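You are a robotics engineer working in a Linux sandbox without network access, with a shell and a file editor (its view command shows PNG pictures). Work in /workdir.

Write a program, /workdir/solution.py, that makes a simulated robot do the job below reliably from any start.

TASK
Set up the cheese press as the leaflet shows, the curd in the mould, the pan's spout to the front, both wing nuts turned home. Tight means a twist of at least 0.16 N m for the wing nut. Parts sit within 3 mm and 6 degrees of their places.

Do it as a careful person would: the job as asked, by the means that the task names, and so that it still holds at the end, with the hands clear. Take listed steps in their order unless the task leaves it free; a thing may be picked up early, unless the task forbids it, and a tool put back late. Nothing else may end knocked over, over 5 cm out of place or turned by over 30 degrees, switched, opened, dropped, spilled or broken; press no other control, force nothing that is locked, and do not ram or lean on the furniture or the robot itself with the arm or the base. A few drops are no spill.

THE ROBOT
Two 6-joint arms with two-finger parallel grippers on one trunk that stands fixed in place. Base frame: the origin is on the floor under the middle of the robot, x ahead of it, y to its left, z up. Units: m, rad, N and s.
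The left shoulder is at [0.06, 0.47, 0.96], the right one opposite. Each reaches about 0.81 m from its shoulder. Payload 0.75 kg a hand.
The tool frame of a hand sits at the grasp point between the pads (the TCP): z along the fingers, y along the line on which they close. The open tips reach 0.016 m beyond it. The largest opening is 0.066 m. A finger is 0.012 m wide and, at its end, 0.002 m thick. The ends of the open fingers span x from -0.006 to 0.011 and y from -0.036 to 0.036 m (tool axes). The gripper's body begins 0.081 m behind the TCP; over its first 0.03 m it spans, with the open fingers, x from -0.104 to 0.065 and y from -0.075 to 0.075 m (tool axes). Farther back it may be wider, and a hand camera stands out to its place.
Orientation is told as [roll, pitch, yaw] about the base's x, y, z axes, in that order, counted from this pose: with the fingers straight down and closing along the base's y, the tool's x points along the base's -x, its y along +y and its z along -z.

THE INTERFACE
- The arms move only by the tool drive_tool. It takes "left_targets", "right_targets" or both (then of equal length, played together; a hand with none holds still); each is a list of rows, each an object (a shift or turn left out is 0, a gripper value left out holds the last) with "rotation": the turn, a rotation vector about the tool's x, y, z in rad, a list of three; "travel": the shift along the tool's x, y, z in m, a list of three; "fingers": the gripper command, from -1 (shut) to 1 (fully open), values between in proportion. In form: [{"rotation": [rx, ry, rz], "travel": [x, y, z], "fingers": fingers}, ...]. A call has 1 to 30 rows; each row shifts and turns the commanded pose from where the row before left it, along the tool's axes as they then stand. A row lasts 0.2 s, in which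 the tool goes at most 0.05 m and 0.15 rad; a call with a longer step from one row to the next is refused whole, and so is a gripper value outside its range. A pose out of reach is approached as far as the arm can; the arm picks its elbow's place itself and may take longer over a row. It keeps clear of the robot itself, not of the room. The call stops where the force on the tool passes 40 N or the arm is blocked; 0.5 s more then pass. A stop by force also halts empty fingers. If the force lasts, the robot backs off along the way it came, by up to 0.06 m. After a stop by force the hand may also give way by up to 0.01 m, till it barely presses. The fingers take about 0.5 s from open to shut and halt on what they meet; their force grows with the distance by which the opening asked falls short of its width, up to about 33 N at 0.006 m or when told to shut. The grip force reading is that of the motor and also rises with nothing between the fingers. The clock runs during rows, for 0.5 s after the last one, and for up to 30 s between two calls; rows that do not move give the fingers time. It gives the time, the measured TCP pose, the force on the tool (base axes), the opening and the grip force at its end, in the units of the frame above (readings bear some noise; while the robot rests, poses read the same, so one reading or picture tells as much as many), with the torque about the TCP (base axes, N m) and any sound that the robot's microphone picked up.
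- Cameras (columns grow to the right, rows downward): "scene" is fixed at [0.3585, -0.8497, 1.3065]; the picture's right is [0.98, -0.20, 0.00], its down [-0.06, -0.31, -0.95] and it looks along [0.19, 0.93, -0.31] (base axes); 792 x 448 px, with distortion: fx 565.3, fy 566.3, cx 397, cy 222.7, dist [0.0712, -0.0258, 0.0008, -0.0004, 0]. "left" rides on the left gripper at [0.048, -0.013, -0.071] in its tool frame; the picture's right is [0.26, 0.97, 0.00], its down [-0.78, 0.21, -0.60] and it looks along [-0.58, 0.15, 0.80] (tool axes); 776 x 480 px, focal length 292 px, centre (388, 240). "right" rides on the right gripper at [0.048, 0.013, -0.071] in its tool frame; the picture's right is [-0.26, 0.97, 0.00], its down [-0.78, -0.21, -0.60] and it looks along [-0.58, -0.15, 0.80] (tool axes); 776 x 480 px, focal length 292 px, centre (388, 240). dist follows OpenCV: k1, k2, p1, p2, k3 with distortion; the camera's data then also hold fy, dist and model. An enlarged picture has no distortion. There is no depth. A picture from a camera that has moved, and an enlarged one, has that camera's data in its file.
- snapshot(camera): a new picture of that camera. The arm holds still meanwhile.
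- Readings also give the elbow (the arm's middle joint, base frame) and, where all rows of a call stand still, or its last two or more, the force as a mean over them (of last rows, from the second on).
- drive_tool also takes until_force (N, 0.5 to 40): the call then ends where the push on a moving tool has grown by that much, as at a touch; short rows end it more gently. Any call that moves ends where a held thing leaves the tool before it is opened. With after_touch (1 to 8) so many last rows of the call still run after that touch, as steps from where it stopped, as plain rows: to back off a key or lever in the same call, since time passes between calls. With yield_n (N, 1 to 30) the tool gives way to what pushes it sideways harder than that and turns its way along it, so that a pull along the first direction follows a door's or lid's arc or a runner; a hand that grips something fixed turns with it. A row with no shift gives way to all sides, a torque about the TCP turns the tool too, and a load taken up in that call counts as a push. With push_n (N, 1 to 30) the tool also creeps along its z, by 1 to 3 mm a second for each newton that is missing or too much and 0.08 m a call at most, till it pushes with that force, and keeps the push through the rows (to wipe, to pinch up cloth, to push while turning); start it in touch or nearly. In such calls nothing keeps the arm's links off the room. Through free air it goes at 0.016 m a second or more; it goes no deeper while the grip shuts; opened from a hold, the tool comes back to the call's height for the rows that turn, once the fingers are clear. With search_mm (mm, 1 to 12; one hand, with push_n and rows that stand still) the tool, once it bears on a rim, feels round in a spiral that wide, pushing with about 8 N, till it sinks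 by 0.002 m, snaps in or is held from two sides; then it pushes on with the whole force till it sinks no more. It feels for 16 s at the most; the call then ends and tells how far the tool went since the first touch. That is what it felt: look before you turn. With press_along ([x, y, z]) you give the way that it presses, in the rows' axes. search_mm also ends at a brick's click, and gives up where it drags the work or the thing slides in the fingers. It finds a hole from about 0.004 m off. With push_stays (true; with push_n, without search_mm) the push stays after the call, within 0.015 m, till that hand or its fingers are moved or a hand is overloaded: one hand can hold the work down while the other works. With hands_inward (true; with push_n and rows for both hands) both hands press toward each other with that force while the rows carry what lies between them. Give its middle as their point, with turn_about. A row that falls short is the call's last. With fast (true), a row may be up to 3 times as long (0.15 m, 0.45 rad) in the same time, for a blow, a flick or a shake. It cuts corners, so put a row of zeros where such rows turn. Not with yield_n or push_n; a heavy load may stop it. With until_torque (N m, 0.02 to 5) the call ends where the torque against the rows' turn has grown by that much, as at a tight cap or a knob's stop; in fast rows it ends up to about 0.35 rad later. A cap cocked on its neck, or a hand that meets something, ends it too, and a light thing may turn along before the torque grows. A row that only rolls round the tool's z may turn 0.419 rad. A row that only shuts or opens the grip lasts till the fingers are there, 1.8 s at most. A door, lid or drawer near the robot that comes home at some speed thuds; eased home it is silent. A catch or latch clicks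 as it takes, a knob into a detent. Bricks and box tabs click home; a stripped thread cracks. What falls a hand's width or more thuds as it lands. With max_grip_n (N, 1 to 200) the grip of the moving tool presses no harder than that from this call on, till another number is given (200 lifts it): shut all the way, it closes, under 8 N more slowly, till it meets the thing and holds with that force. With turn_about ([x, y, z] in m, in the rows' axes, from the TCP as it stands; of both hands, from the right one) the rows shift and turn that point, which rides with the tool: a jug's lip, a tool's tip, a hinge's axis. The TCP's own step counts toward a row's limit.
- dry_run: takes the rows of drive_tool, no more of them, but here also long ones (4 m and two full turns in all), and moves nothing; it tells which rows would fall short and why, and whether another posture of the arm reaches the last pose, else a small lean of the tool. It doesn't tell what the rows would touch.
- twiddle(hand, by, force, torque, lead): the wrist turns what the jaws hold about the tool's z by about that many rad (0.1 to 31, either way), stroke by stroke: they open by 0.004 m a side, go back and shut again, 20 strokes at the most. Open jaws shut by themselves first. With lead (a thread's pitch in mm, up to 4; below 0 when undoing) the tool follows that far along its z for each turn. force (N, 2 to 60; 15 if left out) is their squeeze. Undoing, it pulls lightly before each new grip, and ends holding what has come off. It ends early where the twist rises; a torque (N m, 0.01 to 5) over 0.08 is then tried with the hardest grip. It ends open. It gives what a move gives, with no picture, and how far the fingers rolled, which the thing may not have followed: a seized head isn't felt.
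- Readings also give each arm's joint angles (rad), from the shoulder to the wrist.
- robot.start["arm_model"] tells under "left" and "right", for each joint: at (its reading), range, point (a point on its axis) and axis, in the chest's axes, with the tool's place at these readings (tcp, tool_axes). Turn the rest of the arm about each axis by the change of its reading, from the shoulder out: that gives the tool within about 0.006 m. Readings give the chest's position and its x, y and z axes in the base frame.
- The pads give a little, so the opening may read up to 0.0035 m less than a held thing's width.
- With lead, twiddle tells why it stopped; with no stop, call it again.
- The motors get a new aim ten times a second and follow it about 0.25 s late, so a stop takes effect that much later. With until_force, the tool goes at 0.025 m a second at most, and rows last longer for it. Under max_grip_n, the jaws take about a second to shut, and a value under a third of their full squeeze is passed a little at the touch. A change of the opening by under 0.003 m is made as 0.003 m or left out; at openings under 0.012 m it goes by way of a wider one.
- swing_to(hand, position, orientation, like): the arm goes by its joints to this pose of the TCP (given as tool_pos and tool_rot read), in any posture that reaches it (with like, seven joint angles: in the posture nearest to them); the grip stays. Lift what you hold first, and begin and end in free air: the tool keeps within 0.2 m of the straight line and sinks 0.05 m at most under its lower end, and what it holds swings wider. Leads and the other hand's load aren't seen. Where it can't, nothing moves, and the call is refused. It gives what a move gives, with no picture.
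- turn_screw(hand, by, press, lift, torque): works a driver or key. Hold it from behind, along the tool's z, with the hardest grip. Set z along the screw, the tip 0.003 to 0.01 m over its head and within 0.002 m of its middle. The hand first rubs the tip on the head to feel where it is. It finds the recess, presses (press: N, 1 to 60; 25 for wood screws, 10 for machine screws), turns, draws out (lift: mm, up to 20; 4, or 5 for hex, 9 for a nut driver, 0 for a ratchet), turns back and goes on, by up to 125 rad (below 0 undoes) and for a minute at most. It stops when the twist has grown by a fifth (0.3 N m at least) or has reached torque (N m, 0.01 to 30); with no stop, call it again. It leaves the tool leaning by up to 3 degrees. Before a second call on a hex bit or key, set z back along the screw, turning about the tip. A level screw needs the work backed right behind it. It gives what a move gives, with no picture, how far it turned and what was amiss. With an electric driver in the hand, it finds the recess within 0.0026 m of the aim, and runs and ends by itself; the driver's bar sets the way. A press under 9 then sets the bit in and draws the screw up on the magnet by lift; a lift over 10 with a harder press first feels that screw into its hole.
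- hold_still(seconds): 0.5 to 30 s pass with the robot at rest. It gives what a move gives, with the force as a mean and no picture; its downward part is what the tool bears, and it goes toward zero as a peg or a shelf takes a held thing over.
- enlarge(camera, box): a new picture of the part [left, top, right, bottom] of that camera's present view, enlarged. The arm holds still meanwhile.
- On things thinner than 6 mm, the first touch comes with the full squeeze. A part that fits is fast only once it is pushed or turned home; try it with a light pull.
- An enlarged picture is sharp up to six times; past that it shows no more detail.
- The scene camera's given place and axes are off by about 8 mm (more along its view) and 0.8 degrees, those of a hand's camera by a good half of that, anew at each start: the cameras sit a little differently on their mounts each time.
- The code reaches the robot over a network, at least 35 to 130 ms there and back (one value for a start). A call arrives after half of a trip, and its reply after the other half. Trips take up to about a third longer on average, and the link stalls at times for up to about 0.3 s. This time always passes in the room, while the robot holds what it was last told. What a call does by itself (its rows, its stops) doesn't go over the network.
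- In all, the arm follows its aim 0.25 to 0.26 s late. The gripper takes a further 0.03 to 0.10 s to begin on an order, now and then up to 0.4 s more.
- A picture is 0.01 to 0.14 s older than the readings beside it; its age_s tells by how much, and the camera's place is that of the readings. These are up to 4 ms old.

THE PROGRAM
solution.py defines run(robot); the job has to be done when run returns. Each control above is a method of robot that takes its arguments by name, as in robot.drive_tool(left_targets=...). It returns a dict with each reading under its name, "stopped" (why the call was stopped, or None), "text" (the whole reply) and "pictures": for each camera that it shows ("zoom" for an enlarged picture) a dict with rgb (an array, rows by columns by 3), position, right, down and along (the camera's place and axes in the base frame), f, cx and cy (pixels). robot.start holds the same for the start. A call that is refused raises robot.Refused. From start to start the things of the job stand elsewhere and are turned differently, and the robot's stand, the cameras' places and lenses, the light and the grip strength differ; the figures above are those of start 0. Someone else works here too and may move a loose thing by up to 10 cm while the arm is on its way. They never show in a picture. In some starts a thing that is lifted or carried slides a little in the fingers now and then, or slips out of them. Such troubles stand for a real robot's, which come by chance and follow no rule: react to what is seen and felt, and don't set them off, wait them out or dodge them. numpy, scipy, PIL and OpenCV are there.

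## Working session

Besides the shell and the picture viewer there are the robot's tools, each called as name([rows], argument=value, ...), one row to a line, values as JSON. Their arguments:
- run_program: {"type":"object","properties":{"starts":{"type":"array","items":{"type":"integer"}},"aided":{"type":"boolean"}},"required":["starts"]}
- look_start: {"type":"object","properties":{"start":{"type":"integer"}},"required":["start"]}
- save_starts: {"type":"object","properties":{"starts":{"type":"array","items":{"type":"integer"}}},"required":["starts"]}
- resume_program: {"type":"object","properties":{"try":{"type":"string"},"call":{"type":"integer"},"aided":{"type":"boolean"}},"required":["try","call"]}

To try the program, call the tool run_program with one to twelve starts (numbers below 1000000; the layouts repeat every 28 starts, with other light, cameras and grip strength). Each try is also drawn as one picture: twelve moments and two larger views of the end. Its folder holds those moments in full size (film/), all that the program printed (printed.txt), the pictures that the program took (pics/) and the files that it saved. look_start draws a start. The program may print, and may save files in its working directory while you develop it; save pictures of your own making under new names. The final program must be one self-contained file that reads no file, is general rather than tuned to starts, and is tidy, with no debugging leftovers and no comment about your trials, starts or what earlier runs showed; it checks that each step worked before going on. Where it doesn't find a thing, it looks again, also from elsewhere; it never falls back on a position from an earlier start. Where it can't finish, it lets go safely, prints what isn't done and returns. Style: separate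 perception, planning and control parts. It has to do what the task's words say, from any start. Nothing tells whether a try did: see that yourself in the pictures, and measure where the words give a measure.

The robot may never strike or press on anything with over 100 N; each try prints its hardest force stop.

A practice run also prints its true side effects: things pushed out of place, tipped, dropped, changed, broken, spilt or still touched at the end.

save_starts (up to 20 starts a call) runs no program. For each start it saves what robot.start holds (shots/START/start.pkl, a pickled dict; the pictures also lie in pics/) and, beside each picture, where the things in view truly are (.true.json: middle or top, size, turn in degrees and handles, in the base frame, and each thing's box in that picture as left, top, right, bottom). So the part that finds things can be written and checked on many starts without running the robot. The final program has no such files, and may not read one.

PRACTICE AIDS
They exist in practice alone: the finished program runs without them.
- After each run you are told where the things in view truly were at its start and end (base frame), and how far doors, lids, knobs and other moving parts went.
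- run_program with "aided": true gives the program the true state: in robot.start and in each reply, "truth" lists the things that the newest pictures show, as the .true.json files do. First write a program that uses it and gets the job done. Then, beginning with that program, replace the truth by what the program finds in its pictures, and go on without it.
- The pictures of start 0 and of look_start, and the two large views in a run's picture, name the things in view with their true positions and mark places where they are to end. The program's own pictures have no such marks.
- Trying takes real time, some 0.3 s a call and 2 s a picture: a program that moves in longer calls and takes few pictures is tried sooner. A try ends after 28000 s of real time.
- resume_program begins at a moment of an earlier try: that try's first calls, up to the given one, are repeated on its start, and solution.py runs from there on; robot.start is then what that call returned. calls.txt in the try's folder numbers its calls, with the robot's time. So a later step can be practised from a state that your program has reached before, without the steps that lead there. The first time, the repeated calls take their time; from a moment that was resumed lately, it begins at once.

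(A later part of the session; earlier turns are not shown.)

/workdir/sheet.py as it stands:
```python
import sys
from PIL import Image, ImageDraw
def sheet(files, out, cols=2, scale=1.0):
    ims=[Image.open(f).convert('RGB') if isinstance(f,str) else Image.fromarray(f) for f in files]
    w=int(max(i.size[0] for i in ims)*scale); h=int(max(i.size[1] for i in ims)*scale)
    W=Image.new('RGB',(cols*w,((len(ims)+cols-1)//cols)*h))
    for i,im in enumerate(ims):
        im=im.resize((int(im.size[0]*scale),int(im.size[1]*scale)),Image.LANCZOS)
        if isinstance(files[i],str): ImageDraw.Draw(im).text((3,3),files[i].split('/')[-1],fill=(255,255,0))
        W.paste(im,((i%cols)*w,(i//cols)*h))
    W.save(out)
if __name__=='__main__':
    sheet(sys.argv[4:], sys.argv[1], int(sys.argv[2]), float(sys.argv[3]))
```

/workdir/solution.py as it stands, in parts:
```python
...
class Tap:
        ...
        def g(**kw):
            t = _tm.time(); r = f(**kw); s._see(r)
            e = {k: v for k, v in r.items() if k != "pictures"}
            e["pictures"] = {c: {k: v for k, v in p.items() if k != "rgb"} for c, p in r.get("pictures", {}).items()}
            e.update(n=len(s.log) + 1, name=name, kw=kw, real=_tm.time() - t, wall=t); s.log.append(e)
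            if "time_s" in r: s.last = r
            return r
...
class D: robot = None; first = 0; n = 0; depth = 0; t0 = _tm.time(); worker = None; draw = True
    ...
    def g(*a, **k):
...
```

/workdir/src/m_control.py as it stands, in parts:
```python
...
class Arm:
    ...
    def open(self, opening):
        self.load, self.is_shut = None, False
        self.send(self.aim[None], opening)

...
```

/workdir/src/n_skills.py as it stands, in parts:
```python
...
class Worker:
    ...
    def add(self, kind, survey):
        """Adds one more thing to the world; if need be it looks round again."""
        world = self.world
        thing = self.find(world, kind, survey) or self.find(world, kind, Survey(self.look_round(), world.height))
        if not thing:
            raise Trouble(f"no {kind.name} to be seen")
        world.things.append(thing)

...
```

```bash
cd /workdir; cat src/g_plan.py
```

```text
# ======================================================================================
# PLANNING
# ======================================================================================

CHANCE = np.random.default_rng(0)


class NoWay(Trouble):
    """No plan was found."""


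# ---- Room for the hand, and postures that suit the arm ----------------------------------

@dataclass
class Probe:
    """A hand, with points all over it and its load, and the least margin that they have to keep."""
    shape: Shape
    points: np.ndarray
    least: float

    def margins(self, points):
        """The finger tips may come nearest to other things."""
        return np.maximum(np.minimum(0.1 * (FINGER_TIP[2] - points[..., 2]), 8 * MM), self.least)


@functools.lru_cache(64)
def hand_probe(opening):
    shape = hand_shape(opening)
    tips = np.concatenate([blade.skin(4 * MM) for blade in shape.solids[:2]])
    return Probe(shape, np.concatenate([tips[tips[:, 2] > 0], *[blade.skin(10 * MM) for blade in shape.solids[:2]],
                                        *[solid.skin(22 * MM) for solid in shape.solids[2:]]]), 0.2 * MM)


def travel_probe(opening, load=None):
    """The hand with what it holds, all with one margin."""
    hand = hand_probe(round(opening, 3))
    points = hand.points[::2]
    if load:
        shape = load.thing.kind.shape
        points = np.r_[points, carry(load.pose, shape.skin(max(6 * MM, shape.radius / 8)))]
    return Probe(hand.shape, points, 15 * MM)


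def tightness(margin, distance):
    """One where a margin is just kept, more where it is not."""
    return (margin + 3 * MM) / np.maximum(distance + 3 * MM, 1e-5)


class Room:
    """Everything that an arm has to keep clear of."""
    FAR, LIMB_RADIUS, LIMB_MARGIN = 0.06, 0.035, 0.012
    LIMB = np.outer(np.linspace(0, FOREARM, 11), Z)
    ROD_POINTS = np.stack(combinations([-ROD_X, ROD_X], [0], np.arange(ROD_TOP - 3 * MM, 0.04, -0.012)), 1)
    PEDESTAL = Lathe([(0, -100), (110, -100), (110, 60), (0, 60)])

    def __init__(self, world, arms, without=(), more=()):
        self.world = world
        self.solids = [Placed(solid, pose) for shape, pose in [*world.bodies(without), *more] for solid in shape.solids]
        self.solids += [Placed(self.PEDESTAL, shift(arm.shoulder)) for arm in arms]
        self.rods = carry(world.base.pose, self.ROD_POINTS)
        self.bounds = np.array([(solid.corners.min(0) - self.FAR, solid.corners.max(0) + self.FAR) for solid in self.solids])

    def distance(self, points, floor=True):
        flat = points.reshape(-1, 3)
        x, y, z = flat.T.copy()
        nearest = np.minimum(self.world.room_behind(flat), 0.2)
        if floor:
            nearest = np.minimum(nearest, z - self.world.height)
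        involved = ((self.bounds[:, 0] < flat.max(0)) & (self.bounds[:, 1] > flat.min(0))).all(1)
        for index in np.flatnonzero(involved):
            low, high = self.bounds[index]
            near = np.flatnonzero((z < high[2]) & (x > low[0]) & (x < high[0]) & (y > low[1]) & (y < high[1]))
            nearest[near] = np.minimum(nearest[near], self.solids[index].distance(flat[near]))
        return nearest.reshape(points.shape[:-1])

    def crowding(self, arm, postures, probe):
        """For each posture the worst tightness. The thin rods are also held against the whole hand."""
        _, fore, _, tool = link_poses(arm.shoulder, postures)
        distance = self.distance(np.concatenate([carry(fore, self.LIMB), carry(tool, probe.points)], -2))
        limb, hand = np.split(distance, [len(self.LIMB)], -1)
        rods = carry(invert(tool), self.rods)
        near, gaps = (abs(rods - [0, 0, -0.09]) < 0.14).all(-1), np.ones(rods.shape[:-1])
        gaps[near] = probe.shape.distance(rods[near]) - 4 * MM
        return np.max([tightness(self.LIMB_MARGIN, limb - self.LIMB_RADIUS).max(-1),
                       tightness(probe.margins(probe.points), hand).max(-1), tightness(probe.margins(rods), gaps).max(-1)], 0)


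def ramp(value, start, end):
    """Zero at the start, one at the end and infinite beyond."""
    share = (value - start) / (end - start)
    return np.where(share <= 1, np.maximum(share, 0) ** 2, np.inf)


def strain(q):
    """The cost of a posture: the arm is steered best away from its limits and from stretched joints."""
    slack = np.minimum(q - JOINT_RANGE[0], JOINT_RANGE[1] - q).min(-1)
    return (2 * ramp(q[..., 2], 1.1, 0.52) + ramp(q[..., 2], 2.3, 2.7) + ramp(q[..., 4], 0.6, 0.25)
            + ramp(slack, 0.25, 0.06) + 0.5 * ramp(abs(q[..., 3]), 0.8, 2.1) + 0.02 * q[..., 5] ** 2)


def strain_along(postures):
    """The strain of a move through postures, which must not lie on both sides of a joint's gap."""
    return np.where(abs(np.diff(postures, axis=-2)).max((-1, -2)) < 1.2, strain(postures).max(-1), np.inf)


def cheapest_route(starts, ends, costs, true_cost):
    """A cheap route from the first node to the last, and its cost.

    The costs of the links are estimates; a link's true cost is asked for only when it is on the most promising route.
    The longer the search takes, the more readily it makes do with the best route that it knows.
    """
    usable = np.isfinite(costs)
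    last = max(starts.max(), ends.max())
    graph = csr_matrix((costs[usable] + 1e-6, (starts[usable], ends[usable])), shape=(last + 1, last + 1))
    true_cost, best, least = functools.cache(true_cost), None, np.inf
    for rounds in range(1500):
        totals, before = dijkstra(graph, indices=0, return_predecessors=True)
        if least <= totals[last] * (1 + rounds / 400):
            break
        route = [last]
        while route[0]:
            route.insert(0, before[route[0]])
        for link in itertools.pairwise(route):
            graph[link] = true_cost(*link) + 1e-6
        cost = sum(true_cost(*link) for link in itertools.pairwise(route))
        best, least = (route, cost) if cost < least else (best, least)
    return best, least


# ---- Paths ------------------------------------------------------------------------------

PARKED = np.array([-0.2, -0.8, 1.85, 0, 1.8, 0])


def waypoints(arm, start, goal):
    """Postures that may lie on a way between two others: round each of them, mixtures of both, and drawn in."""
    near = []
    up, back, home = combinations([0, 0.025, 0.06, 0.12, 0.2, 0.28], [0, 0.04, 0.1], [0, 0.06, 0.15])
    for end in (start, goal):
        tool = tool_pose(arm.shoulder, end)
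        inward = unit((arm.shoulder - place_of(tool)) * [1, 1, 0])
        near.append(arm.posture(shift(np.outer(up, Z) + np.outer(home, inward) - np.outer(back, tool[:3, 2])) @ tool)[1:])
        near.append(end + CHANCE.normal([0, -0.3, 0, 0, 0, 0], [0.2, 0.2, 0.25, 0.3, 0.4, 0.5], (40, 6)))
    mixed = start + CHANCE.choice([0, 0.5, 1], (150, 6)) * (goal - start)
    mixed[:, 1:3] += CHANCE.uniform([-0.9, -0.4], [0, 0.5], (150, 2))
    mixed[100:, 3:5] = CHANCE.uniform([-1, 0.5], [1, 1.9], (50, 2))
    drawn_in = [np.r_[end[0], PARKED[1:3], wrist[3:]] for end in (start, goal) for wrist in (end, PARKED)]
    postures = np.concatenate([*near, mixed, drawn_in, [PARKED * arm.mirror]])
    return postures[np.isfinite(strain(postures))]


def plan_path(room, arm, goal):
    """Postures through which the arm gets to a goal. Near its ends the path may be as tight as they are.

    Where that can be done, a load is kept low and over the counter, and the lightly held curd upright.
    """
    world, probe = room.world, travel_probe(arm.opening, arm.load)
    nodes = np.concatenate([[arm.q], waypoints(arm, arm.q, goal), [goal]])
    crowding = room.crowding(arm, nodes, probe)
    tips, ends_room = place_of(tool_pose(arm.shoulder, nodes[[0, -1]])), 0.9 / crowding[[0, -1]] - 0.02
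    reach = np.array([0.6, 0.6, 0.45, 0.2, 0.2, 0.08])
    lengths = cdist(nodes * reach, nodes * reach)

    def unease(postures, crowding):
        tools = tool_pose(arm.shoulder, postures)
        places = place_of(tools)
        away = cdist(places, tips)
        wanted, needed = (ends_room + 10 * away).min(1).clip(0.1, 1), (ends_room + 2 * away).min(1).clip(0.1, 0.6)
        costs = 3 * (crowding.clip(0.35, 1.5) - 0.35) + 100 * np.maximum(wanted - 1 / crowding, 0)
        costs[1 / crowding < needed] = np.inf
        if arm.load:
            margin = (places[:, :2] - [world.front, world.side]).min(1)
            costs += 6 * (1 - margin / 0.06).clip(0, 2) + 3 * (places[:, 2] - world.height)
            costs += (arm.load.thing.kind is CURD) * 40 * np.sin(slant(tools @ arm.load.pose)) ** 2
        return costs

    def true_cost(a, b):
        postures = np.linspace(nodes[a], nodes[b], 3 + int(lengths[a, b] / 0.012))[1:-1]
        for sample in (postures[::6], postures):
            costs = unease(sample, room.crowding(arm, sample, probe))
            if np.isinf(costs).any():
                break
        return 0.04 + lengths[a, b] * (1 + costs.mean())

    costs = unease(nodes, crowding)
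    costs[[0, -1]] = costs[[0, -1]].clip(0, 2)
    starts, ends = combinations(np.arange(len(nodes) - 1), np.arange(1, len(nodes)))
    estimates = 0.04 + (lengths[starts, ends] + 1e-6) * (1.25 + 0.4 * (costs[starts] + costs[ends]))
    route, _ = cheapest_route(starts, ends, estimates, true_cost)
    if route is None:
        raise NoWay(f"no free way for the {arm.side} arm")
    return nodes[route[1:]]


def plan_view(room, arms, points, directions, distance):
    """The arm and posture from which an empty hand best sees some points, from about a distance and one of some directions."""
    azimuth, lean, stretch = combinations(circle(24), np.arange(-75, 76, 15) * DEG, [1, 1.3, 1.7])
    hands, sight, options = leaning(azimuth, lean), unit(np.array([-0.3, 0, 1])), []
    for arm in arms:
        eyes = points.mean(0) - carry(hands, sight) * (distance * stretch)[:, None]
        postures = arm.posture(shift(eyes - carry(hands, place_of(arm.mount))) @ hands)
        askew = 1 + (carry(hands, sight) @ unit(np.atleast_2d(directions)).T).min(1)
        costs = strain(postures) + 6 * askew + stretch + 0.1 * norm(postures - arm.q, axis=1)
        options += [(cost, arm, q) for cost, q in zip(costs, postures) if np.isfinite(cost)]
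    best, least = None, np.inf
    for cost, arm, q in sorted(options, key=lambda option: option[0]):
        if cost > least:
            break
        eye = place_of(tool_pose(arm.shoulder, q) @ arm.mount)
        cost += 6 * (np.min([solid.entry(eye, points - eye) for solid in room.solids], 0) < 0.97).mean()
        if cost < least and room.crowding(arm, q, travel_probe(FULL_OPENING)) < 0.5:
            best, least = (arm, q), cost
    if best is None:
        raise NoWay("no place to look from")
    return best


def plan_side_step(room, arm, tool, opening):
    """A free posture beside a tool pose, from which a second picture tells distances; None if there is none."""
    here, *beside = arm.posture(tool @ shift(np.outer([0, -0.05, 0.05, -0.035, 0.035], Y)))
    limit = max(1, 1.1 * room.crowding(arm, here, travel_probe(opening)))
    return next((posture for posture in beside if np.isfinite(strain_along(np.array([here, posture])))
                 and room.crowding(arm, posture, travel_probe(opening)) < limit), None)


# ---- Grips ------------------------------------------------------------------------------

FINGER_PLAY, GENTLE_GRIP = 14 * MM, 5
APPROACH = 45 * MM
LEANS, BACKHANDED = np.arange(-110, 111, 10) * DEG, np.array([-150, -135, -120, 120, 135, 150]) * DEG
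STEEP = LEANS[abs(LEANS) < 1.1]


@dataclass
class Grip:
    """The tool's pose in the frame of a thing, how wide the thing is there, and whether the thing is already held so."""
    tool: np.ndarray
    width: float
    cost: float = 0.0
    held: bool = False

    @property
    def opening(self):
        return round(min(self.width + FINGER_PLAY, FULL_OPENING), 3)


def pinches(x, y, z, width, depth, azimuth=0.0, leans=LEANS, cost=0.0):
    """Grips with level jaws on a point of a thing, the finger tips reaching some depth past it."""
    points = np.stack(np.broadcast_arrays(x, y, z + 0 * leans), 1) * MM
    tools = shift(points) @ leaning(azimuth, leans) @ shift(depth * MM * Z - FINGER_TIP)
    return [Grip(tool, width * MM, cost + 0.2 * lean ** 2) for tool, lean in zip(tools, leans)]


def wall_pinches(radius, z, width, depth, bearings, cost=0.0):
    return [grip for bearing in bearings for side in (-1, 1) for grip in pinches(
        radius * math.cos(bearing), radius * math.sin(bearing), z, width, depth, bearing + side * math.pi / 2, STEEP, cost)]


GRIPS = {
    PAN: wall_pinches(58.2, 14, 3.6, 5, np.arange(-45, 226, 15) * DEG),
    GRID: wall_pinches(51, 25, 4, 5, [0]) + pinches(51, 0, 24, 20, 7, cost=1) + pinches(51, 0, 24, 20, 7, math.pi, cost=1)
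    + wall_pinches(42.9, 5.2 + 5 * abs(np.sin(STEEP)), 4.3, 0, circle(12)[1:], cost=12),
    MOULD: wall_pinches(38, 69, 3.3, 6, [0]),
    CURD: pinches(0, 0, 47, 60, 5),
    FOLLOWER: pinches(0, 0, 22, 18, 5),
    PUSHER: pinches(0, 0, 38, 36, 6) + pinches(0, 0, 57, 12, 3, cost=1) + pinches(0, 0, 28, 36, 6, leans=BACKHANDED),
    BAR: [grip for x in (-30, 0, 30) for grip in pinches(x, 0, 14, 36, 6, cost=abs(x) / 40)],
    SPRING: pinches(0, 0, 20, 17.4, 5) + pinches(0, 0, 30, 17.4, 5, cost=0.2),
    WASHER: pinches(0, 0, 3, 28, 4) + pinches(0, 0, 0.4 + 5 * abs(np.sin(LEANS)) + 4 * np.cos(LEANS), 28, 4, cost=0.5),
    NUT: pinches(0, 0, 18.5, 46, 4, math.pi / 2) + pinches(0, 0, 18.5, 46, 2, math.pi / 2, cost=1)
    + pinches(0, 0, 18.5, 46, 4, math.pi / 2, BACKHANDED),
}


@functools.cache
def symmetries(kind):
    turns = turn(Z, circle(round(2 * math.pi / kind.period) if kind.period else 24))
    flipped = shift(kind.shape.centre) @ UPSIDE_DOWN @ shift(-kind.shape.centre)
    return np.concatenate([turns, turns @ flipped]) if kind.reversible else turns


@functools.cache
def grips_for(kind):
    """The grips in which the open hand stays out of the thing itself, and the camera far enough off to see past it."""
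    eyes = place_of(np.array([*CAMERA_MOUNT.values()]))
    return [grip for grip in GRIPS[kind] if kind.shape.distance(carry(grip.tool, eyes)).min() > 30 * MM
            and kind.shape.distance(carry(grip.tool, hand_probe(grip.opening).points)).min() > -0.5 * MM]


# ---- Carrying a thing to its place, if need be by way of the counter and the other hand ----

@dataclass(eq=False)
class Spot:
    """Where a thing is taken or let go, how far it travels up from there, and the cost of using the place.

    A spot with a giver lies in the air: there that arm hands the thing to the other.
    """
    pose: np.ndarray
    rise: float = 0.03
    cost: float = 0.0
    final: bool = False
    giver: "Arm" = None


@dataclass
class Visit:
    """A hand at a spot, with its grip as seen in the spot's frame."""
    arm: "Arm"
    spot: Spot
    grip: Grip
    cost: float


def visit_tools(spot, tools, steps=1):
    """The poses of a visit: the empty hand moves along its fingers, the loaded one straight up or down."""
    shares = np.linspace(0, 1, steps + 1)[:, None]
    tools = tools[..., None, :, :]
    return np.concatenate([tools @ shift(-APPROACH * shares[:0:-1] * Z), shift(spot.rise * shares * Z) @ tools], -3)


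def visit_strain(arm, spot, tools, floor):
    """The strain of visits; it ignores all obstacles but the floor. At a meeting each hand keeps to its end of the bar."""
    costs = np.full(tools.shape[:-2], np.inf)
    likely = (abs(tools[..., 2, 1]) < 0.4) & (tools[..., 2, 2] < 0.4)
    likely &= norm(place_of(tools) - WRIST_TO_TCP * tools[..., :3, 2] - arm.shoulder, axis=-1) < 0.6
    likely[likely] = carry(tools[likely], HAND_CORNERS)[..., 2].min(-1) > floor
    if spot.giver:
        outward = spot.pose[:3, 0] * np.sign(spot.pose[1, 0] * arm.shoulder[1])
        likely &= (place_of(tools) - place_of(spot.pose)) @ outward > 0.022
        gaps = ((carry(tools[likely], HAND_CORNERS) - place_of(spot.pose)) @ outward).min(-1)
        likely[likely] = gaps > (-0.005 if arm is spot.giver else 0.028)
    if likely.any():
        costs[likely] = strain_along(arm.posture(visit_tools(spot, tools[likely])))
    return costs


def best_visit(room, arm, spot, kind, grip):
    """The best of the alike grips that a thing's symmetry offers at a spot, or None.

    A hold cannot be chosen any more, so it may do with less room, and its finger tips may touch down first.
    """
    variants = symmetries(kind) @ grip.tool
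    costs = visit_strain(arm, spot, spot.pose @ variants, room.world.height)
    steps, best = 2 + int(spot.rise / 0.025), None
    pose, limit = (shift(2.5 * MM * Z) @ spot.pose, 1.5) if grip.held else (spot.pose, 1.0)
    for index in np.argsort(costs)[:np.isfinite(costs).sum()]:
        if best and best.cost < costs[index] + 0.7:
            break
        postures = arm.posture(visit_tools(spot, pose @ variants[index], steps))
        crowding = room.crowding(arm, postures[:steps + 1], hand_probe(grip.opening)).max()
        if crowding < limit:
            crowding = max(crowding, room.crowding(arm, postures[steps:], hand_probe(grip.width)).max())
        cost = costs[index] + 2 * ramp(crowding, 0.4, limit)
        if cost < (best.cost if best else np.inf):
            best = Visit(arm, spot, Grip(variants[index], grip.width), cost)
    return best


def starting_spots(thing, rise):
    """Where a thing lies, and poses a little turned from that, into which the closing jaws would push it."""
    kind, spots = thing.kind, [Spot(thing.pose, rise)]
    axes = {BAR: 12 * thing.pose[:3, 0], NUT: 12 * thing.pose[:3, 2], GRID: 22 * Z, PUSHER: 20 * Z, SPRING: 20 * Z}
    if kind in axes:
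        pivot = shift(carry(thing.pose @ GRIPS[kind][len(LEANS) // 2].tool, FINGER_TIP - 5 * MM * Z))
        spots += [Spot(pivot @ turn(axes[kind], way * DEG) @ invert(pivot) @ thing.pose, rise, 2) for way in (-1, 1)]
    return spots


def stagings(world, thing, keep_out=(), rests=None):
    """Free and level places on and between the boards where a thing can be put down, most of them where both arms get."""
    kind, spots = thing.kind, []
    others = Room(world, [], [thing, *world.all(BOARD)], keep_out)
    skin = CHANCE.permutation(kind.shape.skin(kind.shape.radius / 5))[:60]
    farthest = np.max([board.corners[:, :2].max(0) for board in world.all(BOARD)], 0)
    for rest in rests or kind.rests:
        count = 8000 if kind.shape.radius > 0.05 else 2500
        poses = turn(Z, CHANCE.uniform(0, 2 * math.pi, count)) @ rest @ shift(-kind.shape.centre)
        poses[:, 0, 3] += world.front + CHANCE.uniform(0.02, CHANCE.choice([0.2, 0.42], count))
        poses[:, 1, 3] += CHANCE.normal(0, CHANCE.choice([0.1, 0.4], count))
        centres = carry(poses, kind.shape.centre)
        stand = centres[:, None] + (carry(poses, skin) - centres[:, None]) * (0.4 if kind is BAR else 1)
        stand += 6 * MM * unit((stand - centres[:, None]) * [1, 1, 0])
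        grounds = world.ground(stand.reshape(-1, 3)).reshape(count, -1)
        poses[:, 2, 3] += grounds[:, 0] - carry(poses[0], kind.shape.corners)[:, 2].min()
        margins = (stand[..., :2] - [world.front, world.side]).min((1, 2))
        chosen = (np.ptp(grounds, axis=1) < MM) & (margins > 0.012) & (centres[:, :2] < farthest).all(1)
        poses, margins = poses[chosen], margins[chosen]
        points = carry(poses, skin)
        level = world.ground(points.reshape(-1, 3)).reshape(len(poses), -1).max(1) < points[..., 2].min(1) + MM
        costs = ramp(others.distance(points, floor=False).min(1), 0.04, 0.012) + ramp(margins, 0.06, 0.012)
        costs += 2 * (rest is ON_ITS_SIDE and not kind.period)
        usable = level & np.isfinite(costs)
        spots += [Spot(pose, cost=cost) for pose, cost in zip(poses[usable], costs[usable])][:500]
    return [spots[index] for index in CHANCE.permutation(len(spots))]


def meeting_places(world, arms, thing):
    """Where else a thing can go from hand to hand: the long bar in the air, a small thing on top of the seated bar."""
    if thing.kind is not BAR:
        along, yaw = combinations([-0.05, -0.027, 0.027, 0.05], circle(12)[:6 if thing.kind.period else 1])
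        poses = world.base.pose @ shift(np.outer(along, X) + BAR_TOP * Z) @ turn(Z, yaw)
        return [Spot(pose, cost=3) for pose in poses if any(part.kind is BAR for part in world.press)]
    ahead, aside, up, yaw = combinations([-0.08, -0.02, 0.04, 0.08, 0.13], [-0.12, -0.06, 0, 0.06, 0.12],
                                         [0.07, 0.14, 0.22, 0.29], np.array([70, 90, 110]) * DEG)
    poses = shift(np.stack([world.front + ahead, aside, world.height + up], 1)) @ turn(Z, yaw)
    gaps = Room(world, arms, [thing]).distance(carry(poses, thing.kind.shape.skin(0.012))).min(1)
    costs = 1 + 3 * up + ramp(gaps, 0.05, 0.025) + 15 * (ahead < 0)
    return [Spot(pose, cost=cost, giver=arm) for pose, cost in zip(poses, costs) if np.isfinite(cost) for arm in arms]


LEG_COST = 4.0


def plan_transfer(world, arms, thing, goals, rise=0.03):
    """The visits in which a thing is taken and put down, in turn, until it is at one of the goals.

    If an arm already holds the thing, the first visit is the one in which it is put down.
    """
    room, kind = Room(world, arms, [thing]), thing.kind
    holder = next((arm for arm in arms if arm.load), None)
    grips = grips_for(kind) + ([Grip(invert(holder.load.pose), holder.load.width, np.inf, True)] if holder else [])
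    variants = symmetries(kind) @ np.array([grip.tool for grip in grips])[:, None]
    hands = list(itertools.product(arms, grips))
    fees, sides = LEG_COST + np.array([grip.cost for _, grip in hands]), np.arange(len(hands)) // len(grips)

    starts = [] if holder else starting_spots(thing, rise)

    def solve(stops):
        """The nodes are the outset, the spots, the hands with each grip, and the end."""
        spots = [None, *starts, *stops]
        first_hand, end = len(spots), len(spots) + len(hands)
        visit = functools.cache(lambda spot, hand: best_visit(
            room, hands[hand - first_hand][0], spots[spot], kind, hands[hand - first_hand][1]))
        strains = np.array([np.concatenate([visit_strain(arm, spot, spot.pose @ variants, world.height).min(1)
                                            for arm in arms]) for spot in spots[1:]]) + 0.3
        spot_costs, finals = np.array([spot.cost for spot in spots[1:]]), np.array([spot.final for spot in spots[1:]])
        givers = np.array([arms.index(spot.giver) if spot.giver else -1 for spot in spots[1:]])
        at, by = np.nonzero(np.isfinite(strains))
        no_taking, no_putting = finals[at] | (givers[at] == sides[by]), (at < len(starts)) | (givers[at] == 1 - sides[by])
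        links = [(1 + at, first_hand + by, np.where(no_taking, np.inf, strains[at, by] + fees[by])),
                 (first_hand + by, 1 + at, np.where(no_putting, np.inf, strains[at, by] + spot_costs[at])),
                 *[([1 + index], [end], [0]) for index in np.flatnonzero(finals)],
                 *[([0], [1 + index], [spot.cost]) for index, spot in enumerate(starts)]]
        if holder:
            links.append(([0], [first_hand + (arms.index(holder) + 1) * len(grips) - 1], [0]))

        def true_cost(a, b):
            if a == 0 or b == end:
                return spots[b].cost if b < first_hand else 0
            found = visit(min(a, b), max(a, b))
            return found.cost + (fees[b - first_hand] if a < b else spots[b].cost) if found else np.inf

        route, cost = cheapest_route(*joined(links), true_cost)
        return route and [visit(*sorted(link)) for link in itertools.pairwise(route[1:-1])], cost

    visits, cost = solve(goals)
    if cost > (1 if holder else 2) * LEG_COST + 3:
        spots, meetings = stagings(world, thing), meeting_places(world, arms, thing)
        visits, cost = solve(goals + meetings + spots[:len(spots) * 8 // max(8, len(grips))])
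        if not visits:
            visits, cost = solve(goals + meetings + spots)
    if not visits:
        raise NoWay(f"no way to bring the {kind.name} to its place")
    return visits


def plan_sightings(room, arm, tool, points, pitches):
    """Two postures round a tool pose from which the camera sees some points past the fingers and their load."""
    bearing, away, up, pitch = combinations(circle(12), [0.025, 0.05, 0.09, 0.16], [0.005, 0.03, 0.07], pitches)
    offsets = turn(Z, bearing)[:, :3, 0] * away[:, None] + np.outer(up, Z)
    postures = np.r_[[arm.posture(tool)], arm.posture(shift(offsets) @ tool @ turn(Y, pitch))]
    postures = postures[np.isfinite(strain(postures)) & (abs(postures - postures[0]).max(1) < 1)]
    crowding = room.crowding(arm, postures, travel_probe(arm.opening, arm.load))
    costs, sights = strain(postures) + 2 * ramp(crowding, 0.45, max(0.9, 1.01 * crowding[0])), []
    for index, place in enumerate(tool_pose(arm.shoulder, postures)):
        view = blank_view(place @ arm.mount)
        hiding = [(fingers_shape(arm.opening), place), (arm.load.thing.kind.shape, place @ arm.load.pose)]
        costs[index] += 8 * norm(place_of(place) - place_of(tool)) - 6 * math.sqrt(view.shows(points, hiding).mean())
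        sights.append(unit(points.mean(0) - view.eye))
    first = costs.argmin()
    second = (costs - 4 * norm(np.array(sights) - sights[first], axis=1).clip(0, 0.45)).argmin()
    return sorted(postures[[first, second]], key=lambda posture: norm(posture - arm.q))
```

```bash
cd /workdir; cat > lint.py <<'E'
import sys, dis, builtins, types, ast, glob, re, collections
src=''.join(open(f).read() for f in sorted(glob.glob('/workdir/src/[a-z]_*.py')))
code=compile(src,'final','exec'); g={'__name__':'final'}
m=types.ModuleType('final'); sys.modules['final']=m; exec(code,m.__dict__); g=m.__dict__
used=collections.Counter(); attrs=collections.Counter()
def walk(c):
    for i in dis.get_instructions(c):
        if i.opname=='LOAD_GLOBAL':
            used[i.argval]+=1
            if i.argval not in g and not hasattr(builtins,i.argval): print('undefined',i.argval,c.co_name)
        if i.opname in('LOAD_NAME',): used[i.argval]+=1
        if i.opname in('LOAD_ATTR','LOAD_METHOD'): attrs[i.argval]+=1
    for k in c.co_consts:
        if isinstance(k,types.CodeType): walk(k)
walk(code)
print('unused globals:',[n for n in g if not used[n] and not n.startswith('__')])
tree=ast.parse(src); defined=set()
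for c in ast.walk(tree):
    if isinstance(c,ast.ClassDef):
        for f in c.body:
            if isinstance(f,ast.FunctionDef):
                defined.add(f.name)
                if not attrs[f.name] and not f.name.startswith('__'): print('unused method',c.name,f.name)
            if isinstance(f,ast.AnnAssign): defined.add(f.target.id)
            if isinstance(f,ast.Assign):
                for t in ast.walk(f.targets[0]):
                    if isinstance(t,ast.Name): defined.add(t.id)
    if isinstance(c,ast.Attribute) and isinstance(c.ctx,ast.Store):
        defined.add(c.attr)
        if not attrs[c.attr]: print('attr never read',c.attr)
import numpy as np, cv2, math, itertools, functools, contextlib
known=set()
for o in (np,np.ndarray,cv2,math,itertools,functools,contextlib,list,dict,set,str,np.random,np.random.Generator,np.linalg,g['Rotation']): known|=set(dir(o))
print('unknown attrs:',[a for a in attrs if a not in defined and a not in known])
print('long lines:',sum(len(l)>130 for l in src.split('\n')), 'max',max(map(len,src.split('\n'))))
E
python3 lint.py; cat t82.py | head -40; grep -n "class FakeRobot" -A40 dev.py | head -70
```

```text
unused globals: ['field', 'run']
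unused method View on_level
attr never read force
attr never read moment
unknown attrs: ['equations', 'neighbors', 'simplices', 'detect', 'pt', 'compute', 'response', 'knnMatch', 'queryIdx', 'trainIdx', 'start', 'Refused', 'swing_to', 'drive_tool', 'enlarge']
long lines: 2 max 133
import os; os.environ['OMP_NUM_THREADS']='1'; os.environ['OPENBLAS_NUM_THREADS']='1'
exec(open('dev.py').read()); cv2.setNumThreads(1)
import resource
for run in sys.argv[1:]:
    run=run if 'start' in run else survey_run(int(run))
    t0=time.time(); s=int(run.split('start')[1]); w=Worker(FakeRobot(s)); TT=all_truth(s)
    fs=[f for f in sorted(glob.glob(f'/workdir/runs/{run}/pics/*.png')) if not f.split('/')[-1].startswith('000') and f[:-4].endswith(('left','right'))][:16]
    n=[0]
    def lr():
        n[0]+=1
        if n[0]>1: raise Trouble('second look round')
        return [Shot(picture(f),w.arms[f[:-4].endswith('left')]) for f in fs]
    def la(*a): print('  (close look)',end=''); raise NoWay('')
    w.look_round=lr; w.look_at=la
    for a in w.arms: a.swing=lambda q: None
    try: w.get_to_know()
    except Trouble as e: print('TROUBLE',e)
    bad=[t.kind.name for t in w.world.things if not any(KIND[u['name']]==t.kind.name and norm(t.centre[:2]-u['centre'][:2])<.02 for u in TT)]
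    print(run,len(w.world.things),'unmatched',bad,'front %.3f'%w.world.front,'%.0fs peak %d MB'%(time.time()-t0,resource.getrusage(0).ru_maxrss/1024),flush=True)
47:class FakeRobot:
48-    def __init__(s,start): s.start=pickle.load(open(f'/workdir/shots/{start%28}/start.pkl','rb'))
49-def truth_of(start): return json.load(open(f'/workdir/shots/{start%28}/pics/000_scene.true.json'))['things']
50-def load_survey(run,n=16,cal=True):
51-    start=int(run.split('start')[-1]); rb=FakeRobot(start); arms={s:Arm(rb,s) for s in ('right','left')}
52-    fs=[f for f in sorted(glob.glob(f'/workdir/runs/{run}/pics/*.png')) if not f.split('/')[-1].startswith('000') and f[:-4].endswith(('left','right'))][:n]
53-    shots=[Shot(picture(f),arms[f[:-4].split('_')[-1]]) for f in fs]
54-    cf=f'/workdir/runs/{run}/cal.pkl'; h=None
55-    if cal:
56-        if not os.path.exists(cf):
57-            for a in arms.values(): calibrate_camera(a,[s for s in shots if s.arm is a])
58-            for s in shots: s.calibrate()
59-            h=calibrate_joints(list(arms.values()),shots)[0]
60-            pickle.dump((h,{k:(a.offsets,a.mount) for k,a in arms.items()}),open(cf,'wb'))
61-        h,c=pickle.load(open(cf,'rb'))
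62-        for k,a in arms.items(): a.offsets,a.mount=c[k]
63-        for s in shots: s.calibrate()
64-    return arms,shots,h
65-def true_pose(t,height=None):
66-    """pose with origin at the foot, for upright things"""
67-    return shift([*t['centre'][:2],t['foot_top_z'][0]])@turn(Z,t['yaw']*DEG)
68-def measure_shared(make,par,groups,spread,reaches=(2,1,.6,.4,.4,.4),fixed=(),sig=3.0,jit=(3e-4,3e-4,3e-4,1e-3,1e-3,1e-3)):
69-    """groups: [(views,pose)]; one pose for each group"""
70-    par=dict(par); names=[k for k in par if k not in fixed]; poses=[g[1].copy() for g in groups]; p0=dict(par); nv=len(groups); tot=np.zeros((nv,6))
71-    for reach in reaches:
72-        rows=[]; s=make(**par); step=s.radius/40
73-        for i,(views,_) in enumerate(groups):
74-          for v in views:
75-            T=poses[i]; eye=carry(invert(T),v.eye)
76-            P,D=s.edges(eye,step); Pw=carry(T,P); m=v.shows(Pw,[(s,T)]); piv=shift(carry(T,s.centre))
77-            if m.sum()<10: continue
78-            tr=trace_edges(v,Pw[m],D[m]@T[:3,:3].T,piv,reach*MM)
79-            G=np.zeros((m.sum(),len(names)+6*nv)); G[:,len(names)+6*i:len(names)+6*i+6]=tr.gain
80-            for j,k in enumerate(names):
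81-                for e in (1e-3,-1e-3,1e-4):
82-                    P2=make(**{**par,k:par[k]+e}).edges(eye,step)[0]
83-                    if P2.shape==P.shape and abs(P2-P).max()<1e-4: G[:,j]=(((P2-P)[m]@T[:3,:3].T)*tr.gain[:,:3]).sum(1)/e; break
84-            tr.gain=G; rows.append(vars(tr).values())
85-        tr=EdgeTrace(*joined(rows)); sp=np.r_[[sig]*len(names),np.tile(spread,nv)]; st=np.zeros(len(sp))
86-        cur=np.r_[[par[k]-p0[k] for k in names],tot.ravel()]
87-        for tol in (3,2.5,2,1.5,1.2):
```

```bash
cd /workdir; cat src/h_press.py src/e_search.py
```

```text
# ---- The press: its steps, the strokes that turn a nut, and a place for it within reach ----

@dataclass(eq=False)
class Step:
    """A part's seat on the base, in millimetres: how high it sits, at what height it meets its guide,
    between what heights over its seat it is let go, and how far it may be set off the guide's middle."""
    kind: Kind
    guide: Kind
    x: float
    height: float
    entry: float
    drops: tuple
    play: float = 0.0

    @property
    def seat(self):
        return shift(np.array([self.x, 0, self.height]) * MM)

    @property
    def on_rod(self):
        return self.entry * MM > BAR_TOP

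    def place(self, world):
        """The seat as it now stands."""
        seat = world.base.pose @ self.seat
        for step, guide in world.seated.items():
            if step.kind is self.guide:
                offset = (place_of(guide.pose) - place_of(seat)) * [1, 1, 0]
                seat = shift(offset * max(0, 1 - self.play * MM / max(norm(offset), 1e-9))) @ seat
        return seat

    def landmarks(self, world):
        """Points of the press that show where the part has to go."""
        if self.on_rod:
            rods = [self.x * MM] if self.x else [-ROD_X, ROD_X]
            return carry(world.base.pose, [(x, 0, ROD_TOP - down) for x in rods for down in (0, 0.01, 0.022)])
        if self.guide is BASE:
            return carry(world.base.pose, [solid.at for solid in (*RODS, *PEGS)])
        ring = along_ring(self.kind.shape.high[0] * 1.15, (self.entry - self.height) * MM * Z, 1)[0]
        return carry(self.place(world), ring)

    def goals(self, seat):
        """Where the part may be let go. The grid may also wait there, turned wrongly, for another grip."""
        yaws = circle(24)[:12] if self.kind is NUT else circle(24) if self.kind is GRID else [0]
        spots = [(drop, yaw, self.kind is NUT or yaw == 0) for drop in range(self.drops[0], self.drops[1] + 1, 5) for yaw in yaws]
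        return [Spot(shift(drop * MM * Z) @ seat @ turn(Z, yaw), (self.entry + 16 - self.height - drop) * MM,
                     drop / 15 + 3 * (not final), final) for drop, yaw, final in spots if final or not drop]


STEPS = [Step(PAN, BASE, 0, 28, 37.5, (0, 0)), Step(GRID, PAN, 0, 31.5, 46, (0, 5), 0.5),
         Step(MOULD, GRID, 0, 36.5, 46, (0, 0), 1), Step(CURD, MOULD, 0, 36.5, 111.5, (38, 48), 1),
         Step(FOLLOWER, MOULD, 0, 91.5, 111.5, (0, 5)), Step(PUSHER, FOLLOWER, 0, 101.5, 119.5, (0, 5)),
         Step(BAR, BASE, 0, 151.5, 235, (0, 30)),
         *[Step(kind, BASE, x, height, 235, (0, drop)) for kind, height, drop in
           ((SPRING, 171.5, 25), (WASHER, 211.5, 10), (NUT, 226, 0)) for x in (-95, 95)]]

BEARINGS = circle(36)
STROKE_LEANS = np.array([-75, -60, -45, -30, 15, 30, 45, 55, 65, 75, 85]) * DEG
STROKE_OPENING, NUT_HUB, NUT_SPAN = 62 * MM, 18 * MM, 46 * MM
HUB_HEIGHT, WING_HEIGHT, NUT_TRAVEL, PITCH = 10.5 * MM, 18.5 * MM, 9.5 * MM, 1.25 * MM


def stroke_tools(point, bearing, lean):
    """Tool poses with the finger tips at a point of a nut's axis."""
    return shift(point) @ leaning(bearing, lean + 0 * bearing) @ shift(4 * MM * Z - FINGER_TIP)


@dataclass
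class Strokes:
    """The arm that turns a nut and its lean; the bearing round which its strokes begin and that at which they end."""
    arm: "Arm"
    lean: float
    middle: float
    last: float

    def grip(self, pose):
        """The point, the bearing and the width at which the nut is gripped next."""
        first = self.middle + wrap(heading(pose) - self.middle, math.pi / 2)
        if abs(wrap(first - heading(pose), math.pi)) < 45 * DEG:
            return place_of(pose) + HUB_HEIGHT * Z, first, NUT_HUB
        return place_of(pose) + WING_HEIGHT * Z, first, NUT_SPAN


def stroke_strains(arm, seats, room=None, span=11):
    """The strain of strokes over a span of bearings, for each lean and each bearing at which they may end."""
    def postures_at(height):
        points = place_of(seats)[..., None, None, :] + height * Z
        return arm.posture(stroke_tools(points, BEARINGS, STROKE_LEANS[:, None]))

    postures = postures_at(WING_HEIGHT)
    costs = strain(postures)
    if room and np.isfinite(costs).any():
        lowest = postures_at(HUB_HEIGHT - NUT_TRAVEL)[np.isfinite(costs)]
        costs[np.isfinite(costs)] += ramp(room.crowding(arm, lowest, hand_probe(STROKE_OPENING)), 0.4, 0.9)
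    window = (np.arange(len(BEARINGS))[:, None] + np.arange(span + 1)) % len(BEARINGS)
    jumps = abs(np.roll(postures, -1, -2) - postures).max(-1)[..., window[:, :-1]].max(-1)
    return np.where(jumps < 0.8, (costs[..., window].max(-1) + costs[..., window].mean(-1)) / 2, np.inf)


def plan_strokes(room, arms, seat, wings=None):
    """Long strokes that run a nut down, or, given the heading of its wings, short ones that begin at their tips."""
    span, middle = (11, 60 * DEG) if wings is None else (3, 25 * DEG)
    costs = np.array([stroke_strains(arm, seat, room, span) for arm in arms])
    if wings is not None:
        costs[..., abs(wrap(wings + math.pi / 2 - BEARINGS - middle, math.pi)) > 5.1 * DEG] = np.inf
    if np.isinf(costs).all():
        raise NoWay("no arm can turn the nut")
    arm, lean, bearing = np.unravel_index(costs.argmin(), costs.shape)
    return Strokes(arms[arm], STROKE_LEANS[lean], BEARINGS[bearing] + middle, BEARINGS[bearing])


def step_costs(world, arms, step, thing, poses):
    """How hard a step is with the base at each of some poses."""
    model = World(0.0)
    model.things = [Thing(BASE, HOME)] + [Thing(done.kind, done.seat) for done in STEPS[:STEPS.index(step)]]
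    room, kind = Room(model, []), step.kind
    goal = max(step.goals(step.seat), key=lambda goal: place_of(goal.pose)[2])
    grips = [grip for grip in grips_for(kind) if grip.tool[2, 2] < -0.45]
    variants = (circle_of(kind) @ np.array([grip.tool for grip in grips])[:, None]).reshape(-1, 4, 4)
    family = np.arange(len(variants)) // len(circle_of(kind))
    chosen = np.random.default_rng(0).permutation(len(variants))[:150 if kind is not GRID else None]
    probe = hand_probe(grips[0].opening)
    chosen = chosen[[(room.distance(carry(goal.pose @ variant, probe.points)) > probe.margins(probe.points)).all()
                     for variant in variants[chosen]]]
    costs = []
    for arm in arms:
        taking = np.array([visit_strain(arm, Spot(thing.pose), thing.pose @ symmetries(kind) @ grip.tool, world.height).min()
                           for grip in grips])
        taking = np.minimum(taking, LEG_COST * (2 if kind is BAR else 1)) + [grip.cost for grip in grips]
        tools = poses[:, None] @ goal.pose @ variants[chosen]
        costs.append((visit_strain(arm, goal, tools, world.height) + taking[family[chosen]]).min(1))
    return np.min(costs, 0)


def circle_of(kind):
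    return turn(Z, circle(12)) if kind is NUT or not kind.period else symmetries(kind)[:round(2 * math.pi / kind.period)]


def base_gap(world, poses, things):
    """How far the plinth stays from the counter's edge, the backdrop and some things."""
    rim = carry(poses, PLINTH_RIM)
    flat = rim.reshape(-1, 3)
    things = [thing for thing in things if norm(thing.centre - place_of(world.base.pose)) < thing.kind.shape.radius + 0.3]
    gaps = [flat[:, 0] - world.front + 0.022, world.room_behind(flat)] + [thing.distance(flat) for thing in things]
    return np.min(gaps, 0).reshape(rim.shape[:-1]).min(-1)


def misplacement(poses, goal):
    """How far poses of the base are from a goal; turns count much, as they are best made while there is room."""
    ends = np.outer([-0.16, 0.16], X)
    return np.sqrt(np.square(carry(poses, ends) - carry(goal, ends)).sum(-1).mean(-1))


def plan_workplace(world, arms):
    """The pose of the base between the boards at which the steps are easiest, counting the way there."""
    base = world.base
    dx, dy, yaw = combinations(np.arange(-12, 2) * 0.02, np.arange(-5, 6) * 0.02, np.arange(-6, 7) * 15 * DEG)
    poses = shift(place_of(base.pose) + np.stack([dx, dy, 0 * dx], 1)) @ turn(Z, heading(base.pose) + yaw)
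    stay = (dx == 0) & (dy == 0) & (yaw == 0)
    poses = poses[stay | (base_gap(world, poses, world.all(BOARD)) > 0.022)]
    way = misplacement(poses, base.pose)
    costs = 2 * (way > 0.005) + 25 * way
    for step in STEPS[-2:]:
        costs += 3 * np.min([stroke_strains(arm, poses @ step.seat).min((1, 2)) for arm in arms], 0).clip(0, 20)
    best = np.argsort(costs)[:300]
    poses, costs = poses[best], costs[best]
    for step in STEPS:
        costs += step_costs(world, arms, step, world.all(step.kind)[-(step.x > 0)], poses).clip(0, 60)
    return poses[costs.argmin()]


def swept_by_base(start, goal):
    """Room that the plinth may need on its way."""
    return [(PLINTH_ROOM, start @ nudge(share * difference(start, goal))) for share in np.linspace(0, 1, 6)]


DRAG_INERTIA = 0.12 ** 2 + ROD_X ** 2
DRAG_LAG, ROD_OPENING = 6 * MM, 36 * MM


@functools.cache
def rod_grips(rod):
    """Tool poses at the foot of a rod that the hand gets to without touching the base."""
    tools = np.array([grip.tool for z in (55, 70) for grip in pinches(0, 0, z, 7.6, 6, leans=LEANS[abs(LEANS) < 1.4])])
    tools = (shift(rod * X) @ turn(Z, circle(24))[:, None] @ tools).reshape(-1, 4, 4)
    probe, ways = hand_probe(ROD_OPENING), visit_tools(Spot(HOME, 0), tools, 2)[:, :3]
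    model = World(0.0)
    model.things = [Thing(BASE, HOME)]
    room = Room(model, [])
    return tools[[(0.7 * room.distance(carry(way, probe.points)) > probe.margins(probe.points)).all() for way in ways]]


def dragged(pose, rod, travels):
    """The poses through which the base slides when it is pulled by a rod."""
    poses = [np.tile(pose, (len(travels), 1, 1))]
    for _ in range(8):
        point, step = carry(poses[-1], rod * X), travels / 8
        spin = np.cross(point - place_of(poses[-1]), step)[:, 2] / DRAG_INERTIA
        poses.append(shift(point + step) @ turn(Z, spin) @ shift(-point) @ poses[-1])
    return np.stack(poses, 1)


@dataclass
class Pull:
    """An arm's grip on a rod, given in the frame of the base, and the way that it pulls."""
    arm: "Arm"
    rod: float
    grip: np.ndarray
    travel: np.ndarray


def plan_pull(world, arms, goal):
    """The pull that brings the base nearest to a goal; None if none helps."""
    base, spot, probe = world.base, Spot(world.base.pose, 0), hand_probe(ROD_OPENING)
    others, before = [thing for thing in world.things if thing is not base], Room(world, arms)
    bearing, length = combinations(circle(36), [0.012, 0.02, 0.03, 0.045, 0.06, 0.08, 0.1])
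    travels, options = turn(Z, bearing)[:, :3, 0] * length[:, None], []
    for rod in (-ROD_X, ROD_X):
        poses = dragged(base.pose, rod, travels)
        gaps = base_gap(world, poses, others)
        safe = (gaps >= np.minimum(gaps[:, :1], 0.006 + 0.1 * length[:, None]) - MM).all(1)
        options += [(left, rod, travel, end) for left, travel, end in
                    zip(misplacement(poses[safe, -1], goal), travels[safe], poses[safe, -1])]
    for left, rod, travel, end in sorted(options, key=lambda option: option[0])[:60]:
        if left > misplacement(base.pose, goal) - 0.003:
            break
        tools = shift([0 * travel, travel])[:, None] @ base.pose @ rod_grips(rod)
        costs = np.array([visit_strain(arm, spot, tools, world.height).max(0) for arm in arms]) + 30 * rod_grips(rod)[:, 2, 3]
        after = Room(world.with_pose(base, end), arms)
        for rank in np.argsort(costs, None)[:min(15, np.isfinite(costs).sum())]:
            side, index = np.unravel_index(rank, costs.shape)
            first, last = postures = arms[side].posture(visit_tools(spot, tools[:, index], 2)[:, :3])
            if (np.isfinite(strain_along(postures[:, 2])) and before.crowding(arms[side], first, probe).max() < 0.8
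                    and after.crowding(arms[side], last, probe).max() < 0.8):
                return Pull(arms[side], rod, rod_grips(rod)[index], travel)
    return None


# ---- Finding things: colours say where to look, edges say what is there -----------------

# The mean and the spread of a material's log brightness, warmth and purple tint.
MATERIALS = {"dark": [(4.0, -0.03, -0.01), (0.35, 0.08, 0.03)], "board": [(4.35, 0.34, 0.07), (0.3, 0.1, 0.035)],
             "wood": [(4.95, 0.25, -0.06), (0.3, 0.06, 0.03)], "brass": [(4.4, 0.52, -0.23), (0.5, 0.13, 0.08)],
             "curd": [(5.2, 0.1, -0.07), (0.25, 0.045, 0.025)], "green": [(4.8, -0.07, -0.45), (0.3, 0.07, 0.1)],
             "blue": [(4.7, -0.45, -0.03), (0.3, 0.09, 0.04)], "pale": [(4.95, 0.01, 0.0), (0.4, 0.06, 0.025)]}


def material_odds(rgb):
    """How likely each pixel shows each material (0 to 255); the picture's greys set its white balance."""
    tone = np.log(cv2.GaussianBlur(np.float32(rgb), (0, 0), 1.3) + 8) @ np.float32([[0, 0.5, 0.5], [1, 0, -1], [0, -0.5, 0.5]])
    for _ in range(2):
        tone[..., 1:] -= np.median(tone[norm(tone[..., 1:], axis=-1) < 0.2][::20, 1:], axis=0)
    odds = np.array([(1 + np.square((tone - mean) / spread) @ np.float32([1 / 8] * 3)) ** -6
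                     for mean, spread in np.float32([*MATERIALS.values()])])
    odds = dict(zip(MATERIALS, odds / (odds.sum(0) + 1e-5)))
    grey = np.float32(rgb[..., 1])
    glitter = cv2.GaussianBlur(abs(grey - cv2.GaussianBlur(grey, (0, 0), 2)), (0, 0), 2)
    odds["coil"] = (odds["pale"] + odds["dark"]) * glitter ** 2 / (glitter ** 2 + 16 ** 2)
    return {material: np.uint8(255 * share) for material, share in odds.items()}


def best_views(shots, point, count):
    """The shots that show a point largest and most from above."""
    shown = [shot for shot in shots if shot.shows(point[None])[0]]
    return sorted(shown, key=lambda shot: -shot.focal * (shot.eye - point)[2] / norm(shot.eye - point) ** 2)[:count]


def stencil(shape, orientation, cell):
    """Weighs a shape's outline from above against a band round it."""
    half = math.ceil(shape.radius / cell) + 6
    spots = (np.indices((2 * half + 1,) * 2).reshape(2, -1).T - half) * cell
    rays = np.insert(spots, 2, -50, axis=1) @ orientation[:3, :3]
    inside = np.float32(np.isfinite(shape.entry(shape.centre + 50 * orientation[2, :3], rays))).reshape(2 * half + 1, -1)
    band = cv2.dilate(inside, np.ones((11, 11))) - cv2.dilate(inside, np.ones((3, 3)))
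    return inside / inside.sum() - band / band.sum()


class Survey:
    """What a number of shots agree to show of the workplace."""
    CELL, LOW = 2 * MM, 16 * MM

    def __init__(self, shots, height):
        self.shots, self.height, self.chart = shots, height, Chart(*WORKPLACE, self.CELL)
        self.odds = [material_odds(shot.rgb) for shot in shots]
        self.levels = {}

    def share(self, material, level=LOW):
        """The share of a material in the views of each spot on a level above the counter."""
        if level not in self.levels:
            votes, total = 0, 0.02
            for shot, odds in zip(self.shots, self.odds):
                pixels, steepness = self.chart.lookup(shot, self.height + level)
                weight = (steepness > 0.4) * steepness ** 4
                votes += weight * np.array([cv2.remap(layer, pixels, None, cv2.INTER_LINEAR) for layer in odds.values()])
                total += weight
            self.levels[level] = dict(zip(self.odds[0], votes / total / 255))
        return self.levels[level][material]

    def ring_likeness(self):
        """How much each spot of the bare counter looks like a smooth ring round a hole: a washer is as dark as the counter."""
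        radii = np.hypot(*np.indices((17, 17)) - 8) * self.CELL / MM
        ring = np.float32(np.interp(radii, [3.5, 5.5, 13, 15], [0, 1, 1, 0.5]))
        votes, total = 0, 0.1
        for shot in self.shots:
            pixels, steepness = self.chart.lookup(shot, self.height + 5 * MM)
            tone = np.log(cv2.remap(cv2.GaussianBlur(np.float32(shot.rgb).mean(2), (0, 0), 1), pixels, None, cv2.INTER_LINEAR) + 8)
            match = cv2.matchTemplate(tone, ring, cv2.TM_CCOEFF_NORMED, mask=np.float32(radii < 15.5))
            weight = (steepness > 0.4) * steepness ** 4
            votes, total = votes + weight * np.pad(np.nan_to_num(match).clip(-1, 1), 8), total + weight
        return np.float32(votes / total)

    def guesses(self, kind):
        """Likely poses of a thing by its colour and outline, with their scores."""
        coarse = math.ceil(kind.shape.radius / 0.045)
        for rest in kind.rests:
            stature = np.ptp(carry(rest, kind.shape.corners)[:, 2])
            share = self.share(kind.material)
            if 0.036 < stature < 0.1:
                share = np.minimum(share, self.share(kind.material, round(stature, 2)))
            share = cv2.blur(share, (coarse, coarse))[::coarse, ::coarse]
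            pattern = stencil(kind.shape, rest, coarse * self.CELL)
            period = 2 * math.pi if rest is ON_ITS_SIDE else kind.period
            yaws = np.arange(0, period + 1e-6, min(0.3, 0.012 / kind.shape.radius))
            scores = np.array([cv2.filter2D(share, -1, cv2.warpAffine(
                pattern, cv2.getRotationMatrix2D((len(pattern) // 2,) * 2, yaw / DEG, 1), pattern.shape)) for yaw in yaws])
            best = np.maximum(scores.max(0), 2 * self.ring_likeness - 0.7) if kind is WASHER else scores.max(0)
            for row, column in np.argwhere((best == cv2.dilate(best, np.ones((11, 11)))) & (best > 0.08)):
                pose = turn(Z, yaws[scores[:, row, column].argmax()]) @ rest @ shift(-kind.shape.centre)
                foot = self.height - carry(pose, kind.shape.corners)[:, 2].min()
                yield best[row, column], shift([*self.chart.spots[row * coarse, column * coarse], foot]) @ pose
```

```bash
cd /workdir; grep -n "field\b" src/*.py | head; grep -n "def on_level" -B1 -A8 src/*.py; grep -ln on_level *.py; (timeout 200 python3 t82.py 3) 2>&1 | tail -3
```

```text
src/a_geometry.py:17:from dataclasses import dataclass, field
src/c_vision.py-46-
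src/c_vision.py:47:    def on_level(self, pixels, height):
src/c_vision.py-48-        rays = self.rays(pixels)
src/c_vision.py-49-        return self.eye + rays * (height - self.eye[2]) / np.minimum(rays[..., 2:], -1e-3)
src/c_vision.py-50-
src/c_vision.py-51-    def frames(self, pixels, margin=2):
src/c_vision.py-52-        return ((pixels >= margin) & (pixels < self.size - 1 - margin)).all(-1)
src/c_vision.py-53-
src/c_vision.py-54-    def shows(self, points, bodies=()):
src/c_vision.py-55-        """Which points lie in the picture with neither the fingers nor a body in front."""
m5.py
solution.py
sv.py
t16.py
010_start3 16 unmatched [] front 0.282 47s peak 357 MB
```

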